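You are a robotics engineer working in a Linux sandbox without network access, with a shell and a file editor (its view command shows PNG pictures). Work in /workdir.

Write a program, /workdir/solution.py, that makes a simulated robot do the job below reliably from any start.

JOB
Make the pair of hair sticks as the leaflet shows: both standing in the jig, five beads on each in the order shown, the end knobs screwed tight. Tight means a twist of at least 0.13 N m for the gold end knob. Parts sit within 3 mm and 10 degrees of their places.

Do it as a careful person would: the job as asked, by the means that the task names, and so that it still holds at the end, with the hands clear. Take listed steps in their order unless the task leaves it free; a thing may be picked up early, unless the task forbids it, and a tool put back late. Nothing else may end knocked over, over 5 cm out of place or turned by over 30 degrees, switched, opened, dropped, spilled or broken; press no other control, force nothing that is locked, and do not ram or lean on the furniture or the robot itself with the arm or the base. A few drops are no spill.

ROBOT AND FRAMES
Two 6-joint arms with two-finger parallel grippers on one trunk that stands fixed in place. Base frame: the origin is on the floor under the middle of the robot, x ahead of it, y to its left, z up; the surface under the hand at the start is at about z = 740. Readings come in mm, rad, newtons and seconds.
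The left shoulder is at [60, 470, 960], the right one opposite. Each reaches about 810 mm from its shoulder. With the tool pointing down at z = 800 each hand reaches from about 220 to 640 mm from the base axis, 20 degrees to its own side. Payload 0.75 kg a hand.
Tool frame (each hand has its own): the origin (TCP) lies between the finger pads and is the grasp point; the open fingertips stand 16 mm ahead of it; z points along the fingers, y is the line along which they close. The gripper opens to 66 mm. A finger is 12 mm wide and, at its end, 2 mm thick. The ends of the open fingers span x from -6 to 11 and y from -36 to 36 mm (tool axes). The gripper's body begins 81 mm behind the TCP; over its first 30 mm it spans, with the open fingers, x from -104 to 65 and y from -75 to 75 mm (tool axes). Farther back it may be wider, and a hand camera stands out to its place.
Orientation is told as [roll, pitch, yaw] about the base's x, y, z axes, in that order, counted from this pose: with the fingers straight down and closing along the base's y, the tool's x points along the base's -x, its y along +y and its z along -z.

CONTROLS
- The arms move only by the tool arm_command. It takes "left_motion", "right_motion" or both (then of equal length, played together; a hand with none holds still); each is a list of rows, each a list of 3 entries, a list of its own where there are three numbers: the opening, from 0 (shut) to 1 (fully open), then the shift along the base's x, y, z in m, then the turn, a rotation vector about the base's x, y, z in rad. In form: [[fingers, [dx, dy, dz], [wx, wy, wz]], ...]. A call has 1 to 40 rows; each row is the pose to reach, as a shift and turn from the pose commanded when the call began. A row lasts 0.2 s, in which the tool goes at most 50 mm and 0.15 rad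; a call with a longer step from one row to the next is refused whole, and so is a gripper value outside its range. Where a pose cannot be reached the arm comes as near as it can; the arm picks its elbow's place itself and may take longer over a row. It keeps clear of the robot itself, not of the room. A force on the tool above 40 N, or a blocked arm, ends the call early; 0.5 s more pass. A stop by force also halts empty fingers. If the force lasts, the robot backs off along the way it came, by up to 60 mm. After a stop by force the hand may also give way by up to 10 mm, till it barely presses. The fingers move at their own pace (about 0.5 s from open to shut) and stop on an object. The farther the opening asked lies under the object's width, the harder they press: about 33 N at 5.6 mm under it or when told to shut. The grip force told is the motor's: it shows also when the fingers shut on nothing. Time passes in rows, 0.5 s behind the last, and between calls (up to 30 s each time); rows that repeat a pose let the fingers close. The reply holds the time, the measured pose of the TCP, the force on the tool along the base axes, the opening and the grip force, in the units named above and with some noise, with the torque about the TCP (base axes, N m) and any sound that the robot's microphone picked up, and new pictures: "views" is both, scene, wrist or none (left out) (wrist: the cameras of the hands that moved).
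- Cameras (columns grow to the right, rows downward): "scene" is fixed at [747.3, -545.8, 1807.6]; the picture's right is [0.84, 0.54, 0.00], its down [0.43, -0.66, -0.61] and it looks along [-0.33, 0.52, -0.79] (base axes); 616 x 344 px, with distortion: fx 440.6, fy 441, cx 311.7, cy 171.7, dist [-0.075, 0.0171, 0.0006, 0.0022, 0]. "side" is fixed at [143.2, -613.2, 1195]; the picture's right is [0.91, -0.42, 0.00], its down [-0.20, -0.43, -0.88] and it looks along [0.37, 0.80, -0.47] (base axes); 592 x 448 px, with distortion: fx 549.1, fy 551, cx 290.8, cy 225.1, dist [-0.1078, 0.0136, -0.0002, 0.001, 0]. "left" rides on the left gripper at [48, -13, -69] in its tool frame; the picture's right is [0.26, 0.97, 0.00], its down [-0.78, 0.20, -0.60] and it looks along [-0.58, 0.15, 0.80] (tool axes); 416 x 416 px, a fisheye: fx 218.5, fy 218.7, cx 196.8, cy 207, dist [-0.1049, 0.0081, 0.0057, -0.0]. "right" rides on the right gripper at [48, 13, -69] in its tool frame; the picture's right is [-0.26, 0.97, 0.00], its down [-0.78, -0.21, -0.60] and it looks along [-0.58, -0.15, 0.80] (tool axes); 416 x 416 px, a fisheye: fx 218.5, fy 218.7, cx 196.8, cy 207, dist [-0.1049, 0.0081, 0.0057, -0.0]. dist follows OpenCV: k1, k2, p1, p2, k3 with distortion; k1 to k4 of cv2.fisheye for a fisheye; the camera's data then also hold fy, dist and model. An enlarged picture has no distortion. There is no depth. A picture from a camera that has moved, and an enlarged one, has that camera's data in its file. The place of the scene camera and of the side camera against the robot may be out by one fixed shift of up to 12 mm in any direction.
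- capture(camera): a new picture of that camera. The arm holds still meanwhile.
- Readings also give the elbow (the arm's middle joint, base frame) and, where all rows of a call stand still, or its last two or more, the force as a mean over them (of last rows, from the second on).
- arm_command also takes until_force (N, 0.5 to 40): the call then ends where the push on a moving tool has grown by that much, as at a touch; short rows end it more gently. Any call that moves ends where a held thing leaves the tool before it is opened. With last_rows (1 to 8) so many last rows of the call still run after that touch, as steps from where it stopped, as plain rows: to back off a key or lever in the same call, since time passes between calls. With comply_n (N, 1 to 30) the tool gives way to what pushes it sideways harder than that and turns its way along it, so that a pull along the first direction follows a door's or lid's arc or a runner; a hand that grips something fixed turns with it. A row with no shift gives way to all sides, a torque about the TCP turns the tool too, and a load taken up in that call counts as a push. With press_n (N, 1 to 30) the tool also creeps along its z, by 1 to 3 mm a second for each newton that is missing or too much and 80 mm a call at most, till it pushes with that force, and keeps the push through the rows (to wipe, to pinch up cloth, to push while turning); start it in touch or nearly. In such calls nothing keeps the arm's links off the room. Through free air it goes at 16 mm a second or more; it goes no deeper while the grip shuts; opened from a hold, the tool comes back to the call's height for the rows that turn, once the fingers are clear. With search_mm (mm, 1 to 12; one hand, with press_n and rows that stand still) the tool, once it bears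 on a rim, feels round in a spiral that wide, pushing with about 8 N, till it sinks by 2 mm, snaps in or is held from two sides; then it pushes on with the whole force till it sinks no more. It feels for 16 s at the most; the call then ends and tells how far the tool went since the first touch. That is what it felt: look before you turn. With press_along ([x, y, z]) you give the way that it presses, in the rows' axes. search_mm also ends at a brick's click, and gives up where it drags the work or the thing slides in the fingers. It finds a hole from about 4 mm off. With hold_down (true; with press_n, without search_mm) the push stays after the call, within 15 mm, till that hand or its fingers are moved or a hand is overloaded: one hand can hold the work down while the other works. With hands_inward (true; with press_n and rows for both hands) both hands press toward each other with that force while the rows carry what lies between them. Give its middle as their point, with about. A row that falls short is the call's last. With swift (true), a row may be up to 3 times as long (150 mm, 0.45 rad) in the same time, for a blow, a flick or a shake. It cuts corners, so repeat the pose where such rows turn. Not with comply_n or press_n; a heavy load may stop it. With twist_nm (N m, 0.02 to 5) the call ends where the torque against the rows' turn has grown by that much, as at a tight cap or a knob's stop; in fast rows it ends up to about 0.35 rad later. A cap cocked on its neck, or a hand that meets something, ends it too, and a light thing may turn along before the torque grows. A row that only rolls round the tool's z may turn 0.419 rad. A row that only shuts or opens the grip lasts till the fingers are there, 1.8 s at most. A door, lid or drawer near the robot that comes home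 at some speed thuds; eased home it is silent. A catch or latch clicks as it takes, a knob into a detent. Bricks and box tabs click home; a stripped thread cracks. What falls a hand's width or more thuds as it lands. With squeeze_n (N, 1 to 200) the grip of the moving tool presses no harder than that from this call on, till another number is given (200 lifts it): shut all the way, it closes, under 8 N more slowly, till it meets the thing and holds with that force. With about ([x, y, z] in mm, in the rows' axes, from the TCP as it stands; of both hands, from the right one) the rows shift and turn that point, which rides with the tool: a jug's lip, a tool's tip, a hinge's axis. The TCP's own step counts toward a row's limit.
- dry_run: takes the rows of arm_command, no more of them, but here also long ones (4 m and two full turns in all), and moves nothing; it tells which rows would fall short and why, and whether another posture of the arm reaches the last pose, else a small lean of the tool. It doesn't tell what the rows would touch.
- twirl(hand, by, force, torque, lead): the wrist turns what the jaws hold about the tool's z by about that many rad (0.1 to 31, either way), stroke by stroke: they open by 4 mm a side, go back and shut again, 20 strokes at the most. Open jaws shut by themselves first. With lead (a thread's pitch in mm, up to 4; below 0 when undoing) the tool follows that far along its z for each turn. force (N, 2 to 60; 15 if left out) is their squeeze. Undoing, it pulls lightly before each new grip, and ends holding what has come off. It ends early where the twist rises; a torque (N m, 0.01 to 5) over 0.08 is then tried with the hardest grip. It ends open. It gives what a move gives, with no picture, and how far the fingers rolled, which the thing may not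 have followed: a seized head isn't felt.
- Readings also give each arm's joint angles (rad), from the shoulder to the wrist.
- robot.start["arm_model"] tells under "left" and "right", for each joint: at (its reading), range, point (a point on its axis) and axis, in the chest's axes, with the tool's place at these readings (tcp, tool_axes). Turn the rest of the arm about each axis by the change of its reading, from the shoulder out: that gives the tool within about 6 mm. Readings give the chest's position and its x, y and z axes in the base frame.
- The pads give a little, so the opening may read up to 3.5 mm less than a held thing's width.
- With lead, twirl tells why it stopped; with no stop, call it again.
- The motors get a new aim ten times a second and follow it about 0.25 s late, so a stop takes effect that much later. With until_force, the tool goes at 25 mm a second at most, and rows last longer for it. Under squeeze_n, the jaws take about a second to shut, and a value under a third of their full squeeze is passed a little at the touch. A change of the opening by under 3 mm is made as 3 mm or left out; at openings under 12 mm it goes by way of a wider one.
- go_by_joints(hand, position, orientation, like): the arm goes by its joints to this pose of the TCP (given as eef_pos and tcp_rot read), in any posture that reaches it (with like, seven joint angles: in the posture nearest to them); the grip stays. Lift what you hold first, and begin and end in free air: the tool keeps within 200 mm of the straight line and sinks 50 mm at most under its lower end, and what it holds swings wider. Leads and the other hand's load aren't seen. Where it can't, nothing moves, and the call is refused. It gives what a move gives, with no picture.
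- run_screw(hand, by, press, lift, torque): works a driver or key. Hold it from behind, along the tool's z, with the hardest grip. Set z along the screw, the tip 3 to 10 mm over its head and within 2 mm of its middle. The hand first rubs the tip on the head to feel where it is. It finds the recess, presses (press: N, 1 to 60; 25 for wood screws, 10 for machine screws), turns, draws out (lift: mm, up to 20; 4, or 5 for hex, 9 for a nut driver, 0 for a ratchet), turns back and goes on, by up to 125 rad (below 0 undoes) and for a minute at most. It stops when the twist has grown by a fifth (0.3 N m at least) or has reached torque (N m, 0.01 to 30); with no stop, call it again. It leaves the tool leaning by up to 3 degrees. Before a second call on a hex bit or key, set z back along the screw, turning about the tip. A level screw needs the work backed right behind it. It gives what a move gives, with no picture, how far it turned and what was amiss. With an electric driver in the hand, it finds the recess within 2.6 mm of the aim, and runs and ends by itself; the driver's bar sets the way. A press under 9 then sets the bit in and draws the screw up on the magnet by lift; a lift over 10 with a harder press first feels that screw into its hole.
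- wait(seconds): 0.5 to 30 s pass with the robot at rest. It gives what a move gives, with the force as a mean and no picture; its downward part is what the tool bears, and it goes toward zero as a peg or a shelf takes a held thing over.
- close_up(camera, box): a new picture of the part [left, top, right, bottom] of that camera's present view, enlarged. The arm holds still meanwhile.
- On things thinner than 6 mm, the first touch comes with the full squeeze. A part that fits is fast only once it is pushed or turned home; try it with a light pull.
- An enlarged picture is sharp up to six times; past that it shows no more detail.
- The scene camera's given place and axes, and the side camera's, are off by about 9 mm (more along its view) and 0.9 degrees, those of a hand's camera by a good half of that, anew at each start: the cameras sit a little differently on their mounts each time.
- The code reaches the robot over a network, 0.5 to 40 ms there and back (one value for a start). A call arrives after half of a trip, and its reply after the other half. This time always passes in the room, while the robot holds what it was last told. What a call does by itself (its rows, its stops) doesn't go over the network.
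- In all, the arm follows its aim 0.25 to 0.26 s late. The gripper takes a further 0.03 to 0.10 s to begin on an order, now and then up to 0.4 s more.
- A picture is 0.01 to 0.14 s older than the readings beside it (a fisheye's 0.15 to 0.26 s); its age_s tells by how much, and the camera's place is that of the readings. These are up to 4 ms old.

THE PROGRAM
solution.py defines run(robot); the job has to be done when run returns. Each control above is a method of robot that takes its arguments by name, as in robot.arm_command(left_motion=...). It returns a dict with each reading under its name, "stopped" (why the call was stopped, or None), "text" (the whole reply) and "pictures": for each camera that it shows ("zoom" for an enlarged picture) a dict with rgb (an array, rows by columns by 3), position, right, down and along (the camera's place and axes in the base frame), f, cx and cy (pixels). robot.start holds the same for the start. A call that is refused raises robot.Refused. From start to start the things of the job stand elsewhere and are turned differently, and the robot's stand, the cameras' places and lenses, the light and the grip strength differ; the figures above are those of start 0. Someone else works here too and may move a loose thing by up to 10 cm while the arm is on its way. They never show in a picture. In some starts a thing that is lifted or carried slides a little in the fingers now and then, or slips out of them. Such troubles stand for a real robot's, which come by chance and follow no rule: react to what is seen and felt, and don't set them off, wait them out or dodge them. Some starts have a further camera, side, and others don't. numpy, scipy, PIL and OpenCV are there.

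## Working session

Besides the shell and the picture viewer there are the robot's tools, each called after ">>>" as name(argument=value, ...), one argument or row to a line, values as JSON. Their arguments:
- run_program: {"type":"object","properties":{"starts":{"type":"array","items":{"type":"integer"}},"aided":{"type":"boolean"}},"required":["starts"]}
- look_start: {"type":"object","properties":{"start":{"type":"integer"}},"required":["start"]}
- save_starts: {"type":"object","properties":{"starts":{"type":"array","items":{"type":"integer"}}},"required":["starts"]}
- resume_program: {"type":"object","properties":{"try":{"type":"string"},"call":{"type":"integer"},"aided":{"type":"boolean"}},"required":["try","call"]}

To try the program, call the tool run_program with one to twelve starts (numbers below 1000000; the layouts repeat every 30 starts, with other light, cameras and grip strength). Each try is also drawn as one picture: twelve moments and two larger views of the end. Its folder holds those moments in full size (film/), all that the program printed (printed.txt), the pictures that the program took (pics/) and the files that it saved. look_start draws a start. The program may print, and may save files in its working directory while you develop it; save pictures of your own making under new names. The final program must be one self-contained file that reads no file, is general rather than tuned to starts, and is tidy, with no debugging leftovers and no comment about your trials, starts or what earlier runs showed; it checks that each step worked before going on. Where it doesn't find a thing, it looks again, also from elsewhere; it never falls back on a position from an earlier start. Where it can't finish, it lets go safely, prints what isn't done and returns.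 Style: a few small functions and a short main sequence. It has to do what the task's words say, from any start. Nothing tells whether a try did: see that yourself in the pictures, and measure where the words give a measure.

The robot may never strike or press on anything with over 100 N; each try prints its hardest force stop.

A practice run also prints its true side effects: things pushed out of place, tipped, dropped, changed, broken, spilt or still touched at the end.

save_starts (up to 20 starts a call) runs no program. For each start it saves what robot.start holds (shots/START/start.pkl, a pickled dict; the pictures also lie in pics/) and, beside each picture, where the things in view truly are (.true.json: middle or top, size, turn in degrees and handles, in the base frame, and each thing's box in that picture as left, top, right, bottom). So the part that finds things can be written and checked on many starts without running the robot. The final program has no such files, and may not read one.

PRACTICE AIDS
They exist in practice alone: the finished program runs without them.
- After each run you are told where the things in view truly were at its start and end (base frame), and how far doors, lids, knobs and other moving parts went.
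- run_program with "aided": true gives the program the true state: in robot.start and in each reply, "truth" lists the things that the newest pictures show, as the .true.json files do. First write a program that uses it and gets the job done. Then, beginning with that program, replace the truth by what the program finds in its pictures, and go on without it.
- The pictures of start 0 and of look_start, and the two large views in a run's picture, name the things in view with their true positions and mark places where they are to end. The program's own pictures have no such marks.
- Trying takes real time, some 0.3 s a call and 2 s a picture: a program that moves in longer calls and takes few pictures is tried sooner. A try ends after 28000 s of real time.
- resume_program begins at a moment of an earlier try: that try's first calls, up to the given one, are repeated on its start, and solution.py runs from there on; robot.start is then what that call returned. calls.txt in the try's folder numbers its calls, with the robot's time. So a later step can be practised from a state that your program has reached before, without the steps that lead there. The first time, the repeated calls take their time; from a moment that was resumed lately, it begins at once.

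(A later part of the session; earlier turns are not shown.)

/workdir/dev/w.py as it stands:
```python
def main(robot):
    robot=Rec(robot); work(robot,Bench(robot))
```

View /workdir/runs/063_start124/film.png

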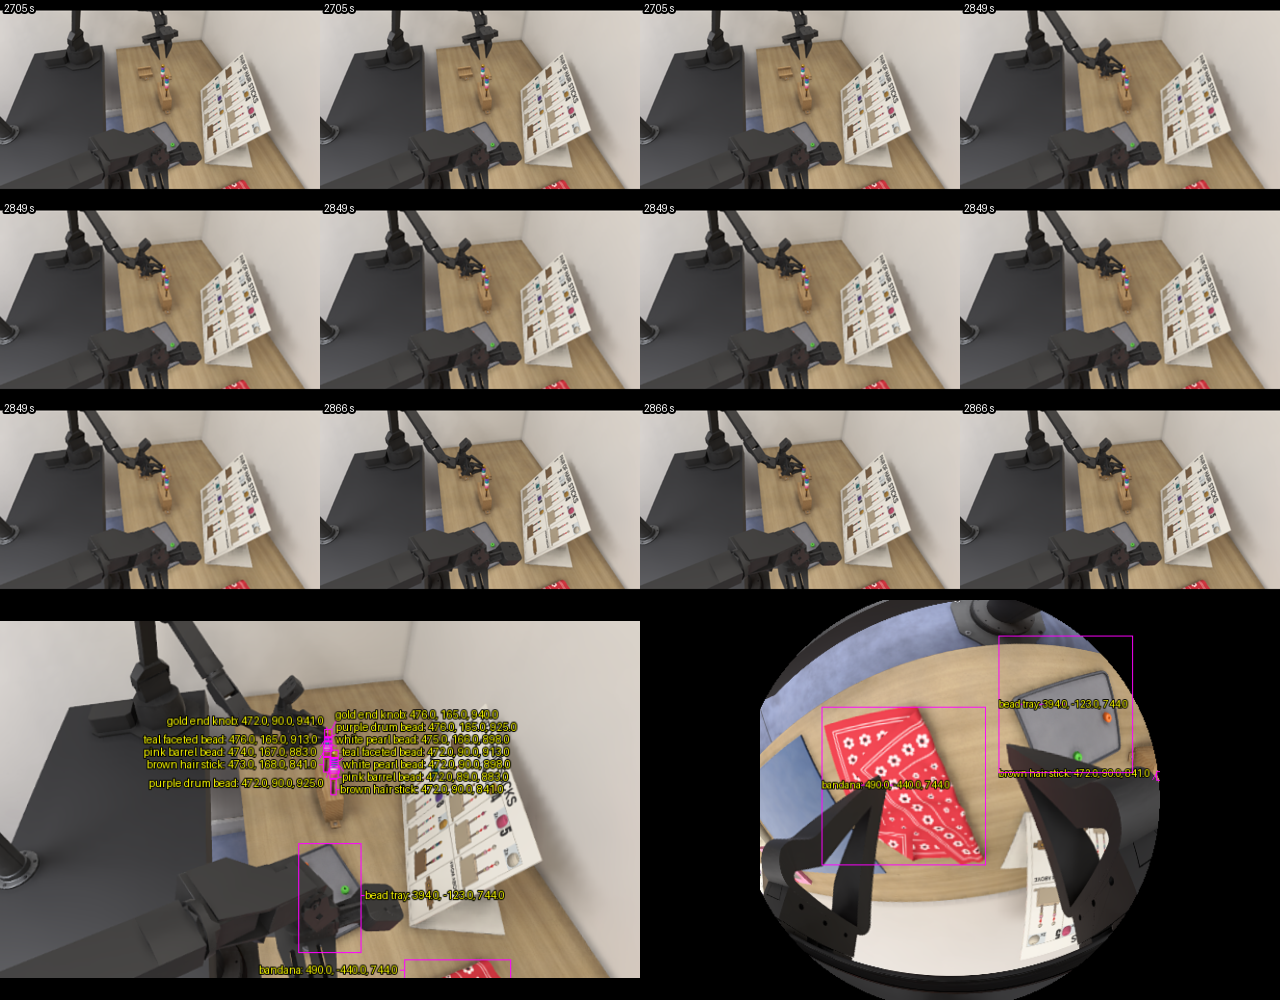

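```bash
cd /workdir; ls; wc -l dev/core.py dev/vision.py dev/job.py dev/dbg.py dev/w.py; cat dev/mk.sh
```

```text
dev
pics
runs
shots
solution.py
start0
tmp
  477 dev/core.py
  195 dev/vision.py
  950 dev/job.py
   98 dev/dbg.py
    2 dev/w.py
 1722 total
#!/bin/bash
cd /workdir; cat dev/core.py dev/vision.py $(ls dev/job.py 2>/dev/null) dev/dbg.py dev/$1.py > solution.py; python3 -c "import ast;ast.parse(open('/workdir/solution.py').read())"
```

```bash
cd /workdir; cat dev/core.py
```

```text
import itertools
from collections import namedtuple
from contextlib import suppress

import cv2
import numpy as np
from scipy.optimize import least_squares
from scipy.spatial.transform import Rotation

# Lengths are in mm and angles in rad, in the base frame unless said otherwise.
X, Y, Z = np.eye(3)
TABLE = 740.0
FINGERTIP = 16.0            # from the TCP to the ends of the fingers
FULL_OPENING = 66.0
WRIST_REACH = 601.0         # from the shoulder to the wrist, with the elbow still bent a little
FIELD_OF_VIEW = 1.08         # from the axis of a hand camera to the rim of its picture
FRICTION = np.array([2.2, 4.0, 7.5, 2.7, 4.0, 3.3]) / 1000   # how far each joint trails its aim
SHOULDER_FRICTION, SHOULDER_DROOP = 33e-6, 58e-6             # for each mm that the hand is held out
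# Boxes round the fingers (three, which widen with the opening), their rail, the camera, the bracket and the wrist.
HAND = np.array([[(-10, -8, 0), (10, 8, 16)], [(-19, -20, -22), (19, 20, 0)], [(-28, -30, -75), (28, 30, -22)],
                 [(-32, -78, -100), (32, 78, -73)], [(20, -28, -95), (66, 28, -62)],
                 [(-112, -26, -138), (-30, 26, -90)], [(-45, -45, -230), (45, 45, -98)]], float)
FINGERS = np.array([[-Y, Y]] * 3 + [[0 * Y, 0 * Y]] * 4)
BOX_GRID = np.array(list(itertools.product(np.linspace(0, 1, 5), repeat=3)))[:, None]
SHELF = np.array([126.0, 0.0, -112.0])      # from a shoulder to the upper front edge of the shelf that bears the arms
TRIM_STEP = np.repeat([4.0, 0.02], 3)


class Trouble(Exception):
    """A step has not worked."""


# ---------------------------------------------------------------- geometry

def unit(v):
    v = np.asarray(v, float)
    return v / np.linalg.norm(v, axis=-1, keepdims=True)


def length(v):
    return float(np.linalg.norm(v))


def turn(vector):
    return cv2.Rodrigues(np.asarray(vector, float))[0]


def turn_between(start, end):
    return Rotation.from_matrix(end @ start.T).as_rotvec()


def aligning(start, end):
    """The least turn that takes one direction to another."""
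    return Rotation.align_vectors([end], [start])[0].as_matrix()


def between(start, end, step, angle):
    """Evenly spaced poses from one pose to another, the first left out."""
    shift, swing = end[0] - start[0], turn_between(start[1], end[1])
    count = int(max(length(shift) / step, length(swing) / angle)) + 1
    return [(start[0] + shift * share, turn(swing * share) @ start[1]) for share in np.arange(1, count + 1) / count]


def nearest_rotation(matrix):
    u, _, vt = np.linalg.svd(matrix)
    return u @ vt


def level(heading):
    return np.array([np.cos(heading), np.sin(heading), 0.0])


def wrapped(angle):
    return (angle + np.pi) % (2 * np.pi) - np.pi


def heading_of(v):
    return float(np.arctan2(v[1], v[0]))


def attitude(heading, lean=0.0):
    """Tool axes with the fingers down, leaning towards the heading, and the camera behind them."""
    return turn(Z * heading) @ turn(-Y * lean) @ np.diag([-1.0, 1.0, -1.0])


class View:
    """A picture, with the true places of its camera and of the tool that carries it."""

    def __init__(self, picture, tool, mount):
        self.picture, self.rgb, self.tool = picture, picture["rgb"], tool
        self.origin, self.axes = tool[0] + tool[1] @ mount[0], tool[1] @ mount[1]
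        self.focal = np.array([picture["f"], picture.get("fy", picture["f"])])
        self.middle = np.array([picture["cx"], picture["cy"]])
        self.fisheye = picture["dist"] if picture.get("model") == "fisheye" else None

    def bend(self, angle):
        return 1 + sum(k * angle ** (2 * i + 2) for i, k in enumerate(self.fisheye))

    def project(self, points):
        local = (np.asarray(points, float) - self.origin) @ self.axes
        across, along = local[..., :2], local[..., 2:]
        if self.fisheye is None:
            return across / np.maximum(along, 1e-3) * self.focal + self.middle
        radius = np.linalg.norm(across, axis=-1, keepdims=True) + 1e-9
        angle = np.minimum(np.arctan2(radius, along), 1.7)
        return across / radius * angle * self.bend(angle) * self.focal + self.middle

    def rays(self, pixels):
        across = (np.asarray(pixels, float) - self.middle) / self.focal
        radius = np.linalg.norm(across, axis=-1, keepdims=True) + 1e-9
        angle = np.arctan(radius)
        if self.fisheye is not None:
            for _ in range(20):
                angle = radius / self.bend(angle)
        return np.concatenate([across / radius * np.sin(angle), np.cos(angle)], -1) @ self.axes.T

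    def scale(self, point):
        """Pixels to the mm at a point."""
        return np.linalg.norm(self.project(point + np.eye(3)) - self.project(point), 2)

    def shows(self, points, margin=0):
        pixels = self.project(points)
        inside = np.all((pixels > margin) & (pixels < np.array(self.rgb.shape[1::-1]) - 1 - margin), axis=-1)
        return inside & (unit(points - self.origin) @ self.axes[:, 2] > np.cos(FIELD_OF_VIEW))

    def at_height(self, pixels, z):
        rays = self.rays(pixels)
        return self.origin + rays * (z - self.origin[2]) / rays[..., 2:]

    def to_tool(self, points):
        return (points - self.tool[0]) @ self.tool[1]

    def from_tool(self, points):
        return self.tool[0] + points @ self.tool[1].T


def triangulate(sights, leeway=0.012):
    """The point nearest to the rays of all (view, pixel) pairs; none may miss it by more than the leeway (rad)."""
    across = [np.eye(3) - np.outer(ray, ray) for ray in (view.rays(pixel) for view, pixel in sights)]
    point = np.linalg.solve(sum(across), sum(a @ view.origin for a, (view, _) in zip(across, sights)))
    if max(length(a @ unit(point - view.origin)) for a, (view, _) in zip(across, sights)) > leeway:
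        raise Trouble("the pictures do not agree")
    return point


# ---------------------------------------------------------------- arms

class Arm:
    """One arm, moved in true poses: the offsets and the friction of its joints are allowed for."""

    JOINTS = [0, 1, 3, 4, 5, 6]

    def __init__(self, robot, side):
        self.robot, self.side = robot, side
        start, model = robot.start, robot.start["arm_model"][side]
        chest, origin = np.array(start["chest axes"]).T, np.array(start["chest position"])
        self.zero, self.limits, points, axes = (
            np.array(model[key])[self.JOINTS] for key in ("at", "range", "point", "axis"))
        self.points, self.axes = origin + points @ chest.T, unit(axes @ chest.T)
        self.home = origin + chest @ model["tcp"], nearest_rotation(chest @ np.array(model["tool_axes"]).T)
        self.shoulder = self.points[1]
        self.hand_length = length(self.home[0] - self.points[4])
        self.offsets = np.zeros(6)      # true joint angles less the readings
        self.trim = np.zeros(6)         # shift and turn that the aim needs beyond friction and droop
        self.shift = np.zeros(3)        # from the arm's own reckoning to the frame that both arms share
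        self.slant = 0.0                # how far the hand is turned from its usual heading, to see things anew
        self.lens = start["pictures"][side]
        self.camera_shift = np.zeros(3)
        self.take(start)
        self.aim = self.aim_for(self.joints, 0.6 * np.eye(6)[1])
        self.opening, self.taken_at = self.width, None
        position, axes = self.forward(self.joints)
        self.told_mount = self.mount = (
            (self.lens["position"] - position) @ axes, axes.T @ self.camera_axes(self.lens))

    def take(self, reply):
        """Notes a reply; the coarse joint readings are refined by the tool's reading."""
        self.reply = reply
        rough = np.array(reply[self.side + "_joint angles"])[self.JOINTS]
        position, axes, jacobian, _ = self.chain(rough)
        read = Rotation.from_euler("xyz", reply[self.side + "_tcp_rot"]).as_matrix() @ attitude(0)
        miss = np.r_[reply[self.side + "_eef_pos"] + self.shift - position, turn_between(axes, read)]
        weights = np.repeat([0.005, 0.4], 3)
        self.joints = rough + np.linalg.lstsq(np.vstack([jacobian * weights[:, None], np.eye(6)]),
                                              np.r_[miss * weights, np.zeros(6)], rcond=None)[0]
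        self.width = reply[self.side + "_gripper_width"]
        self.force = np.array(reply[self.side + "_wrist_force"])
        return reply

    def chain(self, joints):
        """The tool's position and axes, its Jacobian, and a point on each joint."""
        rotation, shift, axes, points = np.eye(3), self.shift, [], []
        for axis, point, angle in zip(self.axes, self.points, joints - self.zero):
            axes.append(rotation @ axis)
            points.append(rotation @ point + shift)
            step = turn(axis * angle)
            rotation, shift = rotation @ step, shift + rotation @ (point - step @ point)
        position = rotation @ self.home[0] + shift
        return position, rotation @ self.home[1], np.c_[np.cross(axes, position - points), axes].T, points

    def forward(self, joints):
        return self.chain(joints)[:2]

    def inverse(self, position, rotation, near):
        joints = np.array(near, float)
        for _ in range(60):
            at, axes, jacobian, _ = self.chain(joints)
            step = np.linalg.lstsq(jacobian, np.r_[position - at, turn_between(axes, rotation)], rcond=None)[0]
            joints += step * min(1.0, 0.2 / (abs(step).max() + 1e-12))
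            if abs(step).max() < 1e-6:
                return joints
        raise Trouble(f"the {self.side} arm cannot reach {np.round(position)}")

    @property
    def pose(self):
        return self.forward(self.joints + self.offsets)

    @property
    def position(self):
        return self.pose[0]

    @property
    def rotation(self):
        return self.pose[1]

    def displace(self, shift):
        self.shift, self.aim = self.shift + shift, (self.aim[0] + shift, self.aim[1])

    def heading_to(self, point):
        return heading_of(point - self.shoulder)

    def reaches(self, position, rotation, margin=0.0):
        wrist = position - self.hand_length * rotation[:, 2]
        return 200 < length(wrist - self.shoulder) < WRIST_REACH - margin

    def aim_for(self, joints, ways):
        """The pose to command so that joints that turn these ways come to these readings."""
        position, axes = self.forward(joints)
        lever = length((position - 120 * axes[:, 2] - self.shoulder)[:2])
        lead = ways * FRICTION
        lead[1] += lever * (ways[1] * SHOULDER_FRICTION - SHOULDER_DROOP)
        position, axes = self.forward(joints + lead)
        return position + self.trim[:3], turn(self.trim[3:]) @ axes

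    def send(self, aims, **options):
        """Plays one row for each aim, and more where a step would be too long."""
        steps = []
        for aim in aims:
            steps += between(steps[-1] if steps else self.aim, aim, 45.0, 0.14)
        for first in range(0, len(steps), 40):
            rows = [[min(1.0, self.opening / FULL_OPENING), ((position - self.aim[0]) / 1000).tolist(),
                     turn_between(self.aim[1], axes).tolist()] for position, axes in steps[first:first + 40]]
            self.take(self.robot.arm_command(**{self.side + "_motion": rows}, **options))
            self.aim = steps[first:first + 40][-1]
            if self.reply["stopped"] or "out of reach" in self.reply["text"]:
                self.aim = self.aim_for(self.joints, np.zeros(6))
                if "twist_nm" in options and any(why in str(self.reply["stopped"]) for why in ("torque", "left the tool")):
                    return
                raise Trouble(f"the {self.side} arm was stopped: {self.reply['stopped'] or 'out of reach'}")

    def follow(self, path, learn=0.5, **options):
        """Leads the joints along a path of true angles, then eases off so that they stay there."""
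        path, aims, ways = np.array(path) - self.offsets, [], np.zeros(6)
        for last, joints in zip([self.joints, *path], path):
            ways = np.clip(ways + (joints - last) / 0.001, -1, 1)
            aims.append(self.aim_for(joints, ways))
        self.send(aims + [aims[-1]] * 2 + [self.aim_for(path[-1], np.zeros(6))] * 3, **options)
        (wanted, wanted_axes), (position, axes) = self.forward(path[-1]), self.forward(self.joints)
        self.trim += learn * np.clip(np.r_[wanted - position, turn_between(axes, wanted_axes)],
                                     -TRIM_STEP, TRIM_STEP)

    def route(self, poses, step):
        """Joint angles along straight lines from here through the poses."""
        path = [self.joints + self.offsets]
        for start, end in zip([self.pose, *poses], poses):
            for position, axes in between(start, end, step, min(0.12, step / 100)):
                path.append(self.inverse(position, axes, path[-1]))
        if not self.within_limits(np.array(path[1:])):
            raise Trouble(f"the way of the {self.side} arm passes a joint's stop")
        return path[1:]

    def posture(self, position, rotation, play=0.0):
        """The joint angles for a pose, with the elbow up, the wrist bent and some mm of play; None if there are none."""
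        if not self.reaches(position, rotation, 7.0 + play):
            return None
        outward = self.heading_to(position)
        roll = wrapped(heading_of(rotation[:, 1]) - np.pi / 2 - outward)
        try:
            joints = self.inverse(position, rotation, [-outward, 0.4, 1.6, 0, 1.1, roll])
            if joints[4] < 0:
                joints = self.inverse(position, rotation, joints * [1, 1, 1, 1, -1, 1] + [0, 0, 0, np.pi, 0, np.pi])
        except Trouble:
            return None
        joints = wrapped(joints)
        margin = 0.06 + play / 100
        return joints if joints[4] > 0.1 + margin and abs(joints[3]) < 2.1 - margin and self.within_limits(joints, margin) else None

    def within_limits(self, joints, margin=0.03):
        return bool(np.all((self.limits[:, 0] + margin < joints) & (joints < self.limits[:, 1] - margin)))

    def clearance(self, joints, opening, obstacles):
        """The least distance from the hand and the forearm to the shelf and to some balls (x, y, z, radius)."""
        position, axes, _, (_, _, elbow, _, wrist, _) = self.chain(joints)
        local = (obstacles[:, :3] - position) @ axes
        boxes = HAND + FINGERS * opening / 2
        gaps = np.linalg.norm(local[:, None] - np.clip(local[:, None], boxes[:, 0], boxes[:, 1]), axis=-1).min(axis=1)
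        share = np.clip((obstacles[:, :3] - wrist) @ (elbow - wrist) / length(elbow - wrist) ** 2, 0, 1)
        forearm = np.linalg.norm(obstacles[:, :3] - wrist - share[:, None] * (elbow - wrist), axis=1) - 45
        hand = position + (boxes[:, 0] + BOX_GRID * (boxes[:, 1] - boxes[:, 0])) @ axes.T
        shelf = (hand - self.shoulder - SHELF)[..., ::2].max(axis=-1).min()
        return float(np.min(np.minimum(gaps, forearm) - obstacles[:, 3], initial=shelf))

    def ways_to(self, goal):
        """Paths of the joints to a pose: up, across and down, ever higher and ever farther drawn back."""
        for height, back in itertools.product((TABLE + 65, TABLE + 160, TABLE + 245), (0, 90, 180)):
            ends = [(np.r_[place[:2], max(place[2], height)], axes) for place, axes in (self.pose, goal)]
            vias = [*between(self.pose, ends[0], 60, 1), *((place - back * X, axes) for place, axes in ends),
                    ends[1], *between(ends[1], goal, 60, 1)]
            stops = [self.joints + self.offsets, *(joints for via in vias if (joints := self.posture(*via)) is not None)]
            path = np.vstack([np.linspace(a, b, int(abs(b - a).max() / 0.06 + 1.9))[1:] for a, b in zip(stops, stops[1:])]
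                             + [stops[-1]])
            if min(self.forward(joints)[0][2] for joints in path) > min(self.position[2], goal[0][2], TABLE + 65) - 8:
                yield path

    def travel(self, position, rotation, obstacles):
        """Goes to a pose in free air, by the first way that has room enough, or else by the roomiest."""
        goal = self.posture(position, rotation)
        if goal is None:
            raise Trouble(f"the {self.side} arm cannot reach {np.round(position)}")
        if 0 < self.opening < self.width - 6:
            self.grip(self.opening)
        opening = max(self.width, self.opening)
        at_start, at_goal = (self.clearance(joints, opening, obstacles) for joints in (self.joints + self.offsets, goal))
        best, most = None, min(at_start - 3, 1.0)
        for path in self.ways_to((position, rotation)):
            room = min(self.clearance(joints, opening, obstacles) for joints in path)
            if room > most:
                best, most = path, room
            if most > min(13.0, at_start, max(3.0, at_goal)) - 1:
                break
        if best is None:
            raise Trouble(f"the {self.side} arm finds no free way to {np.round(position)}")
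        self.follow(best)

    def move(self, *poses, step=30.0, **options):
        self.follow(self.route(poses, step), **options)

    def approach(self, position, rotation, within=0.7, run_up=12 * Z, tries=5):
        """Comes to a pose from a little way off, over again until it lies on the line of the run-up."""
        for attempt in range(tries):
            self.move((position + run_up, rotation), learn=0.0)
            self.move((position, rotation), step=3.0, learn=1 / (1.3 + attempt))
            miss = self.position - position
            if length(np.cross(miss, unit(run_up))) < within and abs(miss @ unit(run_up)) < 2.5 * within:
                return

    def dip(self, depth):
        """Lowers the hand by the shoulder alone; at the shoulder's height that is straight down, and it does not veer."""
        joints, lever = self.joints + self.offsets, length(self.position - self.shoulder)
        self.follow([joints + np.eye(6)[1] * part / lever for part in np.linspace(0, depth, int(depth) + 1)[1:]], learn=0.0)

    def grip(self, opening, **options):
        self.opening = max(0.0, opening)
        self.send([self.aim] * 3, **options)

    @staticmethod
    def camera_axes(picture):
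        return nearest_rotation(np.array([picture["right"], picture["down"], picture["along"]]).T)

    def joints_in(self, picture, near):
        """The joint readings that a picture was taken with."""
        axes = self.camera_axes(picture) @ self.told_mount[1].T
        return self.inverse(picture["position"] + self.shift - self.camera_shift - axes @ self.told_mount[0], axes, near)

    def view_of(self, picture, joints):
        return View(picture, self.forward(joints + self.offsets), self.mount)

    def look(self):
        picture = self.robot.capture(camera=self.side)["pictures"][self.side]
        return self.view_of(picture, self.joints_in(picture, self.joints))

    def look_closely(self, point, radius):
        """An enlarged picture of what lies within the radius of a point."""
        wide = self.view_of(self.lens, self.joints)
        middle = wide.project(point)
        half = max(12.0, radius / length(point - wide.origin) * wide.focal[0])
        size = np.array(wide.rgb.shape[1::-1])
        low = np.clip(middle - half, 0, size - 2 * half)
        picture = self.robot.close_up(camera=self.side, box=[int(v) for v in (*low, *(low + 2 * half))])["pictures"]["zoom"]
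        return self.view_of(picture, self.joints_in(picture, self.joints))


# ---------------------------------------------------------------- calibration

def steady_picture(views):
    """What all views of a hand camera share: the dark fingers on a light ground."""
    return np.percentile([cv2.cvtColor(view.rgb, cv2.COLOR_RGB2GRAY) for view in views], 85, axis=0)


def matched_rays(views, facing):
    """Rows (view, view, ray, ray) for features seen twice, found in pictures redrawn to face one way."""
    steady = steady_picture(views)
    scenery = cv2.erode(np.uint8(steady > 0.5 * np.percentile(steady, 80)), np.ones((9, 9)))
    grid = np.stack([*np.meshgrid(*[np.arange(-450, 450) / 360] * 2), np.ones((900, 900))], -1) @ facing.T
    sift, features = cv2.SIFT_create(2000, contrastThreshold=0.015, enable_precise_upscale=True), []
    for view in views:
        pixels = view.project(view.origin + grid).astype(np.float32)
        grey = cv2.remap(cv2.cvtColor(view.rgb, cv2.COLOR_RGB2GRAY), pixels, None, cv2.INTER_CUBIC)
        points = sift.detect(grey, cv2.remap(scenery, pixels, None, cv2.INTER_NEAREST))
        points = list({point.pt: point for point in points}.values())
        for point in points:
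            point.angle = 0.0
        if len(points) > 10:
            points, looks = sift.compute(grey, points)
            rays = unit([[(p.pt[0] - 450) / 360, (p.pt[1] - 450) / 360, 1] for p in points])
            features.append((views.index(view), rays @ facing.T @ view.axes, looks))
    return [(i, j, *rays_i[best.queryIdx], *rays_j[best.trainIdx])
            for (i, rays_i, looks_i), (j, rays_j, looks_j) in itertools.combinations(features, 2)
            for best, second in cv2.BFMatcher().knnMatch(looks_i, looks_j, k=2)
            if best.distance < 0.7 * second.distance]


def fit_offsets(arm, shots):
    """Fits the joints' offsets and the camera's mount so that all shots (picture, joints) agree."""
    views = [arm.view_of(*shot) for shot in shots]
    pairs = np.reshape(matched_rays(views, attitude(0)) + matched_rays(views, attitude(0, 1.2)), (-1, 8))
    pairs = pairs[np.sum(pairs[:, 2:5] * pairs[:, 5:], axis=1) < np.cos(0.02)]
    first, second = pairs[:, :2].astype(int).T
    spread = np.r_[1e-4, 0.002, 0.002, 0.06, 0.06, 0.06, [5.0] * 3, [0.008] * 3]

    def gaps(values):
        values = values * spread
        arm.offsets = values[:6]
        arm.mount = arm.told_mount[0] + values[6:9], turn(values[9:]) @ arm.told_mount[1]
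        views = [arm.view_of(*shot) for shot in shots]
        origins, axes = np.array([v.origin for v in views]), np.array([v.axes for v in views])
        a = np.einsum("nij,nj->ni", axes[first], pairs[:, 2:5])
        b = np.einsum("nij,nj->ni", axes[second], pairs[:, 5:])
        base = unit(origins[second] - origins[first])
        return np.sum(np.cross(a, b) * base, 1) / np.sqrt(np.sum(np.cross(a, base) ** 2 + np.cross(b, base) ** 2, 1))

    def misfit(values, scale):
        misses = gaps(values) / scale
        return np.r_[np.sign(misses) * np.sqrt(np.log1p(misses ** 2)), 4 * values]

    values = np.zeros(12)
    for scale in (0.02, 0.005, 0.0015):
        values = least_squares(misfit, values, args=(scale,), max_nfev=25).x
    return int(np.sum(abs(gaps(values)) < 0.002))


def survey(arm):
    """Takes a picture at each station; returns the shots (picture, joints)."""
    pictures, joints = [], []
    for pose in stations(arm):
        arm.move(pose)
        pictures.append(arm.look().picture)
        joints.append(arm.joints)
    poses = [arm.forward(j) for j in joints]
    fit = np.linalg.lstsq(np.vstack([np.c_[axes, np.eye(3)] for _, axes in poses]),
                          np.hstack([p["position"] - at for p, (at, _) in zip(pictures, poses)]), rcond=None)[0]
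    arm.told_mount = arm.mount = (
        fit[:3], nearest_rotation(sum(axes.T @ arm.camera_axes(p) for p, (_, axes) in zip(pictures, poses))))
    arm.camera_shift = fit[3:]
    return [(picture, arm.joints_in(picture, near)) for picture, near in zip(pictures, joints)]


def stations(arm):
    """Poses high over the table, turned and tilted every way, on the arm's own side."""
    side = np.sign(arm.shoulder[1])
    table = [(330, 330, 950, 0.0, 0.0, 0.0), (400, 380, 900, -0.7, 0.1, 0.3), (430, 300, 900, -1.4, -0.2, 0.0),
             (330, 260, 910, -0.9, 0.5, -0.3), (420, 220, 920, 0.5, 0.1, 0.35), (380, 150, 900, 0.0, 0.6, 0.0),
             (440, 90, 950, -0.6, 0.3, 0.0), (350, 80, 930, -1.5, 0.0, 0.25), (350, 90, 900, -0.7, 0.5, 0.2),
             (330, 130, 970, -0.3, -0.3, -0.2), (400, 130, 900, 0.4, 0.0, 0.0), (300, 200, 900, 0.1, 0.2, -0.35),
             (420, 200, 980, -0.4, 0.6, 0.3), (370, 250, 930, -0.5, 0.0, 0.0)]
    return [(np.array([x, side * y, z]), attitude(side * heading, lean) @ turn(X * side * roll))
            for x, y, z, heading, lean, roll in table]
```

```bash
cd /workdir; sed -n 1,480p dev/job.py
```

```text
# ---------------------------------------------------------------- the things

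Kind = namedtuple("Kind", "name hue height width waist body hole")


def turned_part(name, hue, scale, profile, hole=(0.8, 2.3)):
    """A bead or knob, from its (height over its middle, radius) pairs and the (depth, radius) of its hole's rim.

    Its outline in a picture is smaller by the scale. What has a hole through it looks the same either way up.
    """
    profile = np.array(profile + [(-height, radius) for height, radius in profile if hole], float)
    top, radius = profile.max(axis=0)
    waist = profile[profile[:, 1] == radius, 0].mean()
    return Kind(name, hue, 2 * top, 2 * radius, waist, [lathe(scale * profile)],
                [lathe([(scale * top - hole[0], hole[1])])] if hole else [])


GOLD, WOOD = -1.27, -1.05
BARREL = [(0, 9), (4.2, 8.7), (6.4, 7.3), (7, 6.3)]
BEADS = [turned_part("gold spacer", GOLD, 0.98, [(3.9, 7.5), (4.5, 7.0)], hole=(0.3, 2.7)),
         turned_part("pink bead", 0.38, 1.01, BARREL),
         turned_part("white bead", None, 0.975, [(2.8, 10), (6.2, 8.3), (8, 6.4)]),
         turned_part("teal bead", 3.1, 0.98, [(3.8, 9), (7, 6.2)]),
         turned_part("purple bead", 1.12, 1.0, [(4.2, 8), (5.5, 7.0)])]
KNOB = turned_part("end knob", GOLD, 0.965, [(-9, 5.8), (-7, 8), (2, 8), (6.5, 5.2), (9, 0.6)], hole=None)
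LOOKALIKES = [[BEADS[0], KNOB, turned_part("orange bead", -0.95, 1.01, BARREL)], [BEADS[1], BEADS[4]]]

POINT, GRIP, COLLAR_TOP, PIN_TIP = -120.6, -28.0, 2.5, 73.4     # along a stick, from the middle of its collar
STICK = [slab([(-2.5, 4.2, 10.5), (-93, 4.2, 10.5), (POINT + 0.8, 2.5, 3.4), (POINT, 1.5, 2.4)]),
         lathe([(-2.5, 6.1), (-1.5, 7.1), (COLLAR_TOP, 7.1)]), lathe([(COLLAR_TOP, 1.8), (65.6, 1.8)], 16),
         lathe([(65.6, 2), (70.6, 2), (PIN_TIP - 0.3, 0.8)], 16)]
SLOT, DARK = [slab([(0, 5.7, 11.7)])], np.array([-1.0, 0, 0])
JIG_TOP, SLOT_PITCH = TABLE + 79, 80.0
SEATED = 45.1               # from a slot to the collar of a stick that stands in it
KNOB_LOOSE, KNOB_HOME = 7.5, 3.4    # from the tip of a pin to the middle of a knob, before and after screwing
SEATING, TIGHT = 0.08, 0.135        # N m: the twist that shows a knob to be seated, and that it is tightened with
RUN_DOWN, SHORT = 35.5, 0.35        # rad: nearly all the turn that a knob's thread takes, and half a short stroke
UPRIGHT = np.eye(3)
HOVER = 45.0                # over a grip
NEAR_EDGE = 215.0           # nearer to the robot than this, the shelf is in the hand's way
LEANS = 0.3, 0.45, 0.15, 0.6, 0.75, -0.3
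SLANTS = 0.0, 0.0, 0.5, -0.5, 1.0, -1.0, 0.25, -0.25     # one for each attempt at a step


def along(pose, height):
    return pose[0] + height * pose[1][:, 2]


def rise_of(kind, axes):
    """How high the middle of a bead or knob is over the ground that it rests on."""
    return -(kind.body[0] @ axes[2]).min()


def ways_up(kind):
    return (1, -1) if kind.hole else (1,)


def lying(heading):
    """Axes with z level along the heading and x upright."""
    return np.column_stack([-Z, np.cross(level(heading), -Z), level(heading)])


def tilt_of(pose):
    return float(np.arccos(np.clip(pose[1][2, 2], -1, 1)))


class Bench:
    """The two arms and the jig between them."""

    def __init__(self, robot):
        self.left, self.right = Arm(robot, "left"), Arm(robot, "right")
        self.slots = np.zeros((0, 3))
        self.last_seen = {}         # where each kind of thing was, while it is on its way
        self.setbacks = 0           # how often the present step has been begun afresh
        self.thread_left = None     # rad that a knob on a pin has still to be turned in long strokes

    @property
    def jig(self):
        return self.slots.mean(axis=0)

    @property
    def obstacles(self):
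        """Balls (x, y, z, radius) that take in the jig and whatever may stand in it, less amply after setbacks."""
        radius = 10 - self.setbacks // 2
        sticks = [(*slot[:2], z, radius) for slot in self.slots for z in np.arange(JIG_TOP, JIG_TOP + 125, 12)]
        block = [(slot[0] + x, slot[1] + y, z, 12) for slot in self.slots for x in (-10, 10)
                 for y in np.linspace(-10, 34, 4) * np.sign(self.jig[1] - slot[1]) for z in np.arange(JIG_TOP - 10, TABLE, -15)]
        return np.reshape(sticks + block, (-1, 4))

    def tip(self, pin):
        return self.slots[pin] + (SEATED + PIN_TIP) * Z

    def use(self, arm):
        """Clears the way for one arm by parking the other."""
        self.park(self.right if arm is self.left else self.left)
        return arm

    def park(self, arm):
        if length(arm.position - stations(arm)[0][0]) > 30:
            arm.travel(*stations(arm)[0], self.obstacles)

    def arms_for(self, place):
        """Both arms, the nearer first."""
        return sorted((self.left, self.right), key=lambda arm: length(place - arm.shoulder))


# ---------------------------------------------------------------- finding things

def look_at(bench, arm, place, aside=0.0):
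    """A picture with the place well clear of the fingers, from above all that stands on the table."""
    arm.opening = FULL_OPENING
    for lean in np.arange(0.0, 1.0, 0.1):
        rotation = attitude(arm.heading_to(place) + arm.slant / 2, lean)
        ray = turn(rotation[:, 0] * aside) @ rotation @ (-0.15, 0, 1)
        position = place + ray * (TABLE + 310 - place[2]) / ray[2] - rotation @ arm.mount[0]
        joints = arm.posture(position, rotation)
        if joints is not None and arm.clearance(joints, FULL_OPENING, bench.obstacles) > 15:
            bench.use(arm).travel(position, rotation, bench.obstacles)
            return arm.look()
    raise Trouble(f"the {arm.side} arm cannot look at {np.round(place)}")


def search(bench, first):
    """Arms and their pictures: of the likeliest place, and then of the rest of the table."""
    grid = [np.array([x, y, TABLE]) for x in (300, 480) for y in range(-400, 401, 160)]
    for place in [np.r_[first[:2], TABLE], *sorted(grid, key=lambda place: length(place - first))]:
        arm = bench.arms_for(place)[0]
        try:
            yield arm, look_at(bench, arm, place)
        except Trouble:
            continue


def slot_pairs(view):
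    """Pairs of dark marks on wood that lie as the jig's slots do, the right one first."""
    marks = [place for place, colour, ground in spots(view, JIG_TOP, 4.0, 0.25)
             if colour[0] < ground[0] and has_hue(ground, WOOD, 0.5)]
    return [np.array([a, b]) for a, b in itertools.permutations(marks, 2) if length(b - a - SLOT_PITCH * Y) < 9]


def sight_slot(arm, slot, reach):
    """Finds a slot in an enlarged picture; returns the view and the pixel."""
    view = arm.look_closely(slot, reach + 9)
    (place, _), share = fit_outline(view, SLOT, (slot, UPRIGHT), reach, np.array([reach, reach, 3.0]), tint=DARK, tries=4)
    note('slot', view, SLOT, (place, UPRIGHT), share)
    if share < 0.6:
        raise Trouble("a slot of the jig is not where it should be")
    return view, view.project(place)


def measure_slots(bench, arm, guesses):
    """Both slots, as one arm reckons them from two sides."""
    sights = []
    for aside in (-0.22, 0.22):
        look_at(bench, arm, guesses.mean(axis=0), aside)
        sights.append([sight_slot(arm, guess, 22.0) for guess in guesses])
    slots = np.array([triangulate(pair) for pair in zip(*sights)])
    if length(slots[1] - slots[0] - SLOT_PITCH * Y) > 8 or abs(slots[0, 2] - JIG_TOP) > 25:
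        raise Trouble("these are not the slots of the jig")
    return slots


def confirm_slots(bench, arm, candidates):
    for guesses in candidates:
        with suppress(Trouble):
            return measure_slots(bench, arm, guesses)
    raise Trouble("the slots of the jig are not to be seen")


def share_frame(bench, by_left, by_right):
    """Finds the offsets of the two base joints: they are those with which both arms reckon the jig in one place."""
    arms, jigs = (bench.left, bench.right), (by_left.mean(axis=0), by_right.mean(axis=0))
    left, right = (np.cross(arm.axes[0], jig - arm.points[0]) for arm, jig in zip(arms, jigs))
    angles = np.linalg.solve(np.column_stack([left, -right])[:2], (jigs[1] - jigs[0])[:2])
    say('frames', jigs[0], jigs[1], angles * 1000)
    if abs(angles).max() > 0.1:
        raise Trouble("the arms do not agree on where the jig is")
    for arm, jig, angle in zip(arms, jigs, angles):
        arm.offsets[0] += angle
        arm.displace((JIG_TOP - jig[2]) * Z)
    axis, point = bench.left.axes[0], bench.left.points[0]
    bench.slots = point + (by_left - point) @ turn(axis * angles[0]).T + (JIG_TOP - jigs[0][2]) * Z


def find_jig(bench):
    for _, view in search(bench, np.array([450.0, 120.0, TABLE])):
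        with suppress(Trouble):
            by_left = confirm_slots(bench, bench.left, slot_pairs(view)[:3])
            seen = slot_pairs(look_at(bench, bench.right, by_left.mean(axis=0)))
            return share_frame(bench, by_left, confirm_slots(bench, bench.right, [by_left, *seen[:3]]))
    raise Trouble("the jig is not to be seen")


def stick_sightings(view):
    """Poses of what looks like a lying stick, a dark shaft with a bright pin, the likeliest first."""
    height, headings = TABLE + 24, np.arange(90) * np.pi / 45
    plan = plan_of(view, height)
    dark, silver = -plan[..., 0] / 0.3, (plan[..., 2] + 0.6 * plan[..., 0]) / 0.2

    def ridge(layer, heading, start, end):
        proud = np.clip(layer - np.maximum(*(shifted(layer, s * level(heading + np.pi / 2)) for s in (-9, 9))), 0, 1)
        return np.mean([shifted(proud, step * level(heading)) for step in np.linspace(start, end, 12)], axis=0)

    scores = np.array([ridge(dark, h, -112, -4) * (ridge(silver, h, 4, 70) - ridge(dark, h, 4, 70)) for h in headings])
    return [(MAP[at] + height * Z, lying(headings[scores[:, at[0], at[1]].argmax()]))
            for at in peaks(scores.max(axis=0), 0.25)]


def sight_stick(arm, pose, height, reach=6.0):
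    """Finds one place on a stick in an enlarged picture; returns the view and the pixel."""
    view, guess = arm.look_closely(along(pose, height), reach + 8), (along(pose, height), pose[1])
    at_collar = height == 0
    if at_collar:
        (place, _), _ = fit_outline(view, STICK[1:2], guess, reach, reach, tint=tint_of(GOLD), tries=3)
        guess = view.origin + unit(place - view.origin) * length(guess[0] - view.origin), guess[1]
    (place, _), share = fit_outline(view, [part - height * Z for part in STICK], guess, 2.5 if at_collar else reach,
                                    reach, within=9.0, tries=12)
    note('stick', view, STICK, (place - height * pose[1][:, 2], pose[1]), share)
    if share < (0.4 if at_collar else 0.6):
        raise Trouble("the stick is not where it should be")
    return view, view.project(place)


def measure_stick(arm, pose, reach, needed, wanted):
    """A stick's pose from the directions in which its point, its collar and the tip of its pin are seen."""
    sights = {POINT: sight_stick(arm, pose, POINT, reach)}
    for height in (0.0, PIN_TIP):
        with suppress(Trouble):
            if len(sights) < wanted:
                sights[height] = sight_stick(arm, pose, height, reach)

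    def placed(values):
        axes = turn(values[3:]) @ pose[1]
        return along(pose, GRIP) + values[:3] - GRIP * axes[:, 2], axes

    def misfit(values):
        return np.hstack([np.cross(along(placed(values), height) - view.origin, view.rays(pixel))
                          for height, (view, pixel) in sights.items()] + [values[:3] / 50, values[3:] / 100])

    fit = least_squares(misfit, np.zeros(6))
    say('stick', placed(fit.x)[0], placed(fit.x)[1][:, 2], length(fit.fun[:-6]), len(sights))
    if len(sights) < needed or length(fit.fun[:-6]) > 1.0:
        raise Trouble("the sights of the stick do not agree")
    return placed(fit.x)


def find_stick(bench):
    for arm, view in search(bench, bench.jig + 220 * Y):
        for guess in stick_sightings(view)[:3]:
            try:
                return measure_stick(arm, guess, 12.0, needed=3, wanted=3)
            except Trouble:
                continue
    raise Trouble("no loose stick is to be seen")


def fit_part(view, kind, pose, reach, spread, tilt=0.0):
    """The pose of a bead or knob in a picture, and how well its outline and colour fit."""
    pose, share = fit_outline(view, kind.body, pose, reach, spread, tilt, tint=tint_of(kind.hue), marks=kind.hole)
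    colour = colour_at(view, pose[0], kind.width / 2)
    share -= spill(view, [pose[0] + kind.body[0] @ pose[1].T], colour)
    return pose, share * has_hue(colour, kind.hue, 0.35)


def fit_loose(view, kind, place, reach, guesses):
    """The best fit of a bead or knob that rests on the ground, from some guesses (height of the ground, axes)."""
    def fitted(middle, axes, reach):
        tilt = np.array([axes[2, 2], axes[2, 2], 1]) * length(axes[2, :2]) / 2
        pose, share = fit_part(view, kind, (middle, axes), reach, np.array([reach, reach, 4.0]), tilt)
        return pose, share - max(0.0, abs(pose[0][2] - rise_of(kind, pose[1]) - TABLE - 3) - 8) / 20

    first = best_fit(fitted(view.at_height(view.project(place), ground + rise_of(kind, axes)), axes, reach)
                     for ground, axes in guesses)
    return best_fit([first, fitted(*first[0], 3.0)]) if tilt_of(first[0]) > 0 else first


def hole_shown(view, kind, pose):
    """From 1 where the middle of a bead's top is much darker than the ring round it, to -1 where it is brighter."""
    top = along(pose, kind.height / 2)
    ring = np.median([colour_at(view, top + point, 0.6)[0] for point in lathe([(0, 5.0)], 12)])
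    return float(np.clip(2 * (ring - colour_at(view, top, 1.2)[0]), -1, 1))


def rest_pose(view, kind, place, reach):
    """How a bead or knob rests near a place, and how well that fits: upright, or else on its side or leaning."""
    pose, share = fit_loose(view, kind, place, reach, [(TABLE + rise, UPRIGHT) for rise in (1, 7)])
    if kind.hole and share > 0.3:
        share += 0.15 * hole_shown(view, kind, pose)
    for tilt, doubt in ((np.pi / 2, 0.03), (0.5, 0.1)):
        if share < 0.82 and has_hue(colour_at(view, pose[0], kind.width / 2), kind.hue, 0.4):
            guesses = [(TABLE + 3, turn(level(heading) * tilt)) for heading in np.arange(0, 6.2, np.pi / (8 if tilt > 1 else 4))]
            fallen, fit = fit_loose(view, kind, pose[0], 6.0, guesses)
            if fit - doubt > share and tilt_of(fallen) > 0.25:
                pose, share = fallen, fit - doubt
    return pose, share


def identify(arm, kind, place):
    """The pose of a bead or knob near a place, if nothing else explains a close picture better."""
    view = arm.look_closely(place, 24)
    kinds = next((group for group in LOOKALIKES if any(other is kind for other in group)), [kind])
    fits = [rest_pose(view, other, place, 10.0) for other in kinds]
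    (pose, share), best = max(zip(fits, kinds), key=lambda pair: pair[0][1])
    note(best.name, view, best.body, pose, share)
    say('seen', best.name, pose[0], round(tilt_of(pose), 2), round(heading_of(pose[1][:, 2]), 2), np.array([s for _, s in fits]))
    if best is not kind or share < 0.65:
        raise Trouble(f"the {kind.name} is not where it was thought to be")
    return pose


def loose_parts(bench, view):
    """(place, colour) of whatever is as small as a bead and lies in front of the leaflet."""
    return [(place, colour) for place, colour, ground in spots(view, TABLE + 11, 8.5)
            if place[0] < bench.jig[0] + 150 and (has_hue(ground, WOOD, 0.5) or has_hue(ground, None, 0.4))
            and ground[0] > 4.2 and (length(colour[1:]) > length(ground[1:]) + 0.1 or colour[0] > ground[0] + 0.1)]


def inspect(bench, arm, kind, pose, rotation, obstacles):
    """Hovers over a bead or knob, ready to grip; returns its pose as seen from there."""
    bench.use(arm).opening = kind.width + 14
    bench.last_seen[kind.name] = pose[0]
    arm.travel(grasp_of(kind, pose, rotation)[0] + HOVER * Z, rotation, obstacles)
    return identify(arm, kind, pose[0])


def likely_places(arm, view, kind, parts):
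    """Where enlarged pictures show something like a bead or knob of this kind, the likeliest first."""
    fits = []
    for place, colour in parts:
        if has_hue(colour, kind.hue, 0.4) and length(place - view.origin) < 430:
            close = arm.look_closely(place, 20)
            fits.append(rest_pose(close, kind, place, 6.0))
            note('far ' + kind.name, close, kind.body, *fits[-1])
    return [pose[0] for pose, share in sorted(fits, key=lambda fit: -fit[1]) if share > 0.4]


def find_part(bench, kind, near):
    """The pose of a loose bead or knob, and the obstacles round it."""
    wrong = []
    for looker, view in search(bench, near):
        parts = loose_parts(bench, view)
        for place in likely_places(looker, view, kind, parts):
            obstacles = np.vstack([bench.obstacles] + [(*other, max(9 - 4 * bench.setbacks, 1))
                                                       for other, _ in parts if length(other - place) > 14])
            try:
                if all(length(place - other) > 12 for other in wrong):
                    arm, rotation = plan_hover(bench, kind, place, obstacles)
                    return inspect(bench, arm, kind, (place, UPRIGHT), rotation, obstacles), obstacles
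            except Trouble as trouble:
                say(trouble)
                wrong.append(place)
    raise Trouble(f"no loose {kind.name} is to be seen")


# ---------------------------------------------------------------- handling

def in_tool(arm, pose):
    return (pose[0] - arm.position) @ arm.rotation, arm.rotation.T @ pose[1]


def in_base(arm, held):
    return arm.position + arm.rotation @ held[0], arm.rotation @ held[1]


def carrying(held, place, rotation):
    """The tool's pose that puts a held thing's middle at a place."""
    return place - rotation @ held[0], rotation


def shift_by(arm, shift, step=8.0):
    arm.move((arm.position + shift, arm.rotation), step=step, learn=0.0)


def check_grip(arm, width, name):
    if not width - 5 < arm.width < width + 2.5:
        raise Trouble(f"the {name} is not in the {arm.side} hand")


def pinch(arm, width, name, lift):
    """Shuts the fingers on a thing and lifts it."""
    arm.grip(0)
    arm.taken_at = *arm.pose, lift
    check_grip(arm, width, name)
    shift_by(arm, 35 * Z)


def set_down(arm, position, rotation):
    """Lowers the hand till what it holds bears on the ground, lets go and rises."""
    arm.approach(position + 5 * Z, rotation, within=2.0)
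    arm.move((position - 3.5 * Z, rotation), step=2.5, learn=0.0)
    say('put', arm.position - position, arm.force)
    arm.move((np.r_[position[:2], arm.position[2]], rotation), learn=0.0)
    let_go(arm)
    shift_by(arm, HOVER * Z)


def let_go(arm):
    arm.grip(max(arm.width, 13.0) + 15)
    arm.taken_at = None


def nudges(rotation):
    """Small level shifts to try in turn where something does not go in at once."""
    ahead = unit(np.cross(rotation[:, 1], Z))
    return [1.3 * (forward * ahead + sideways * rotation[:, 1])
            for forward, sideways in ((0, 0), (1, 0), (-1, 0), (0, 1), (0, -1), (2, 0), (-2, 0))]


def ease_in(arm, position, rotation, depth):
    """Lowers a held thing from just over an opening; where it meets the rim, tries again a little aside."""
    for nudge in nudges(rotation):
        over = position + nudge
        arm.approach(over + 4 * Z, rotation)
        arm.move((over - depth * Z, rotation), step=3.0, learn=0.0)
        say('ease', nudge, arm.position - over + depth * Z, arm.force, arm.width)
        if arm.position[2] < over[2] - depth + 4.5:
            return over
    raise Trouble("it does not go in")


def leans_over(arm, tip, swing=0.0):
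    """The leans at which the hand has some play over a pin, and can swing round it that far."""
    return [lean for lean in (0.3, 0.45, 0.6)
            if all(arm.reaches(tip + rise * Z, attitude(arm.heading_to(tip) + angle, lean), 14.0)
                   for rise, angle in ((65, 0.0), (25, swing)))] or [0.7]


def look_down_on(bench, pin, place):
    """A close picture of a place on a standing stick, taken with the empty hand over its pin."""
    arm, tip = bench.use(bench.left), bench.tip(pin)
    if length(arm.position - tip - 45 * Z) > 15:
        arm.opening = 32.0
        arm.travel(tip + 45 * Z, attitude(arm.heading_to(tip), leans_over(arm, tip)[0]), bench.obstacles)
    return arm.look_closely(place, 20)


# ---------------------------------------------------------------- sticks

def stick_in_hand(arm, held):
    check_grip(arm, 10.5, "stick")
    held = in_tool(arm, measure_stick(arm, in_base(arm, held), 6.0, needed=2, wanted=2))
    say('in hand', held[0], held[1][:, 2])
    if abs(along(held, GRIP)[1]) > 3 or abs(held[1][1, 2]) > 0.05:
        raise Trouble("the stick does not lie straight between the fingers")
    return held


def take_stick(bench):
    """Takes a lying stick by the edges of its shaft; returns its pose in the tool."""
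    pose, arm = find_stick(bench), bench.use(bench.left)

    def grasp(rise):
        place = along(pose, GRIP)
        return np.r_[place[:2], max(place[2] + 2, TABLE + 19) + rise], attitude(heading_of(pose[1][:, 2]), -0.45)

    arm.opening = 30.0
    arm.travel(*grasp(60), bench.obstacles)
    arm.move(grasp(28))
    pose = measure_stick(arm, pose, 10.0, needed=2, wanted=3)
    arm.approach(*grasp(0))
    held = in_tool(arm, pose)
    pinch(arm, 10.5, "stick", 165.0)
    return stick_in_hand(arm, held)


def gauge_slot(bench, slot):
    """A slot as the left arm reckons it in the posture in which it inserts a stick."""
    arm, sights = bench.use(bench.left), []
    arm.opening = FULL_OPENING
    for sideways in (30, -30):
        arm.travel(slot + (-45, sideways + 12 * arm.slant, 75), attitude(0, 1.12), bench.obstacles)
        sights.append(sight_slot(arm, slot, 7.0))
    return triangulate(sights)


def insert_stick(bench, pin):
    arm, slot = bench.left, gauge_slot(bench, bench.slots[pin])
    say('slot', slot, slot - bench.slots[pin])
```

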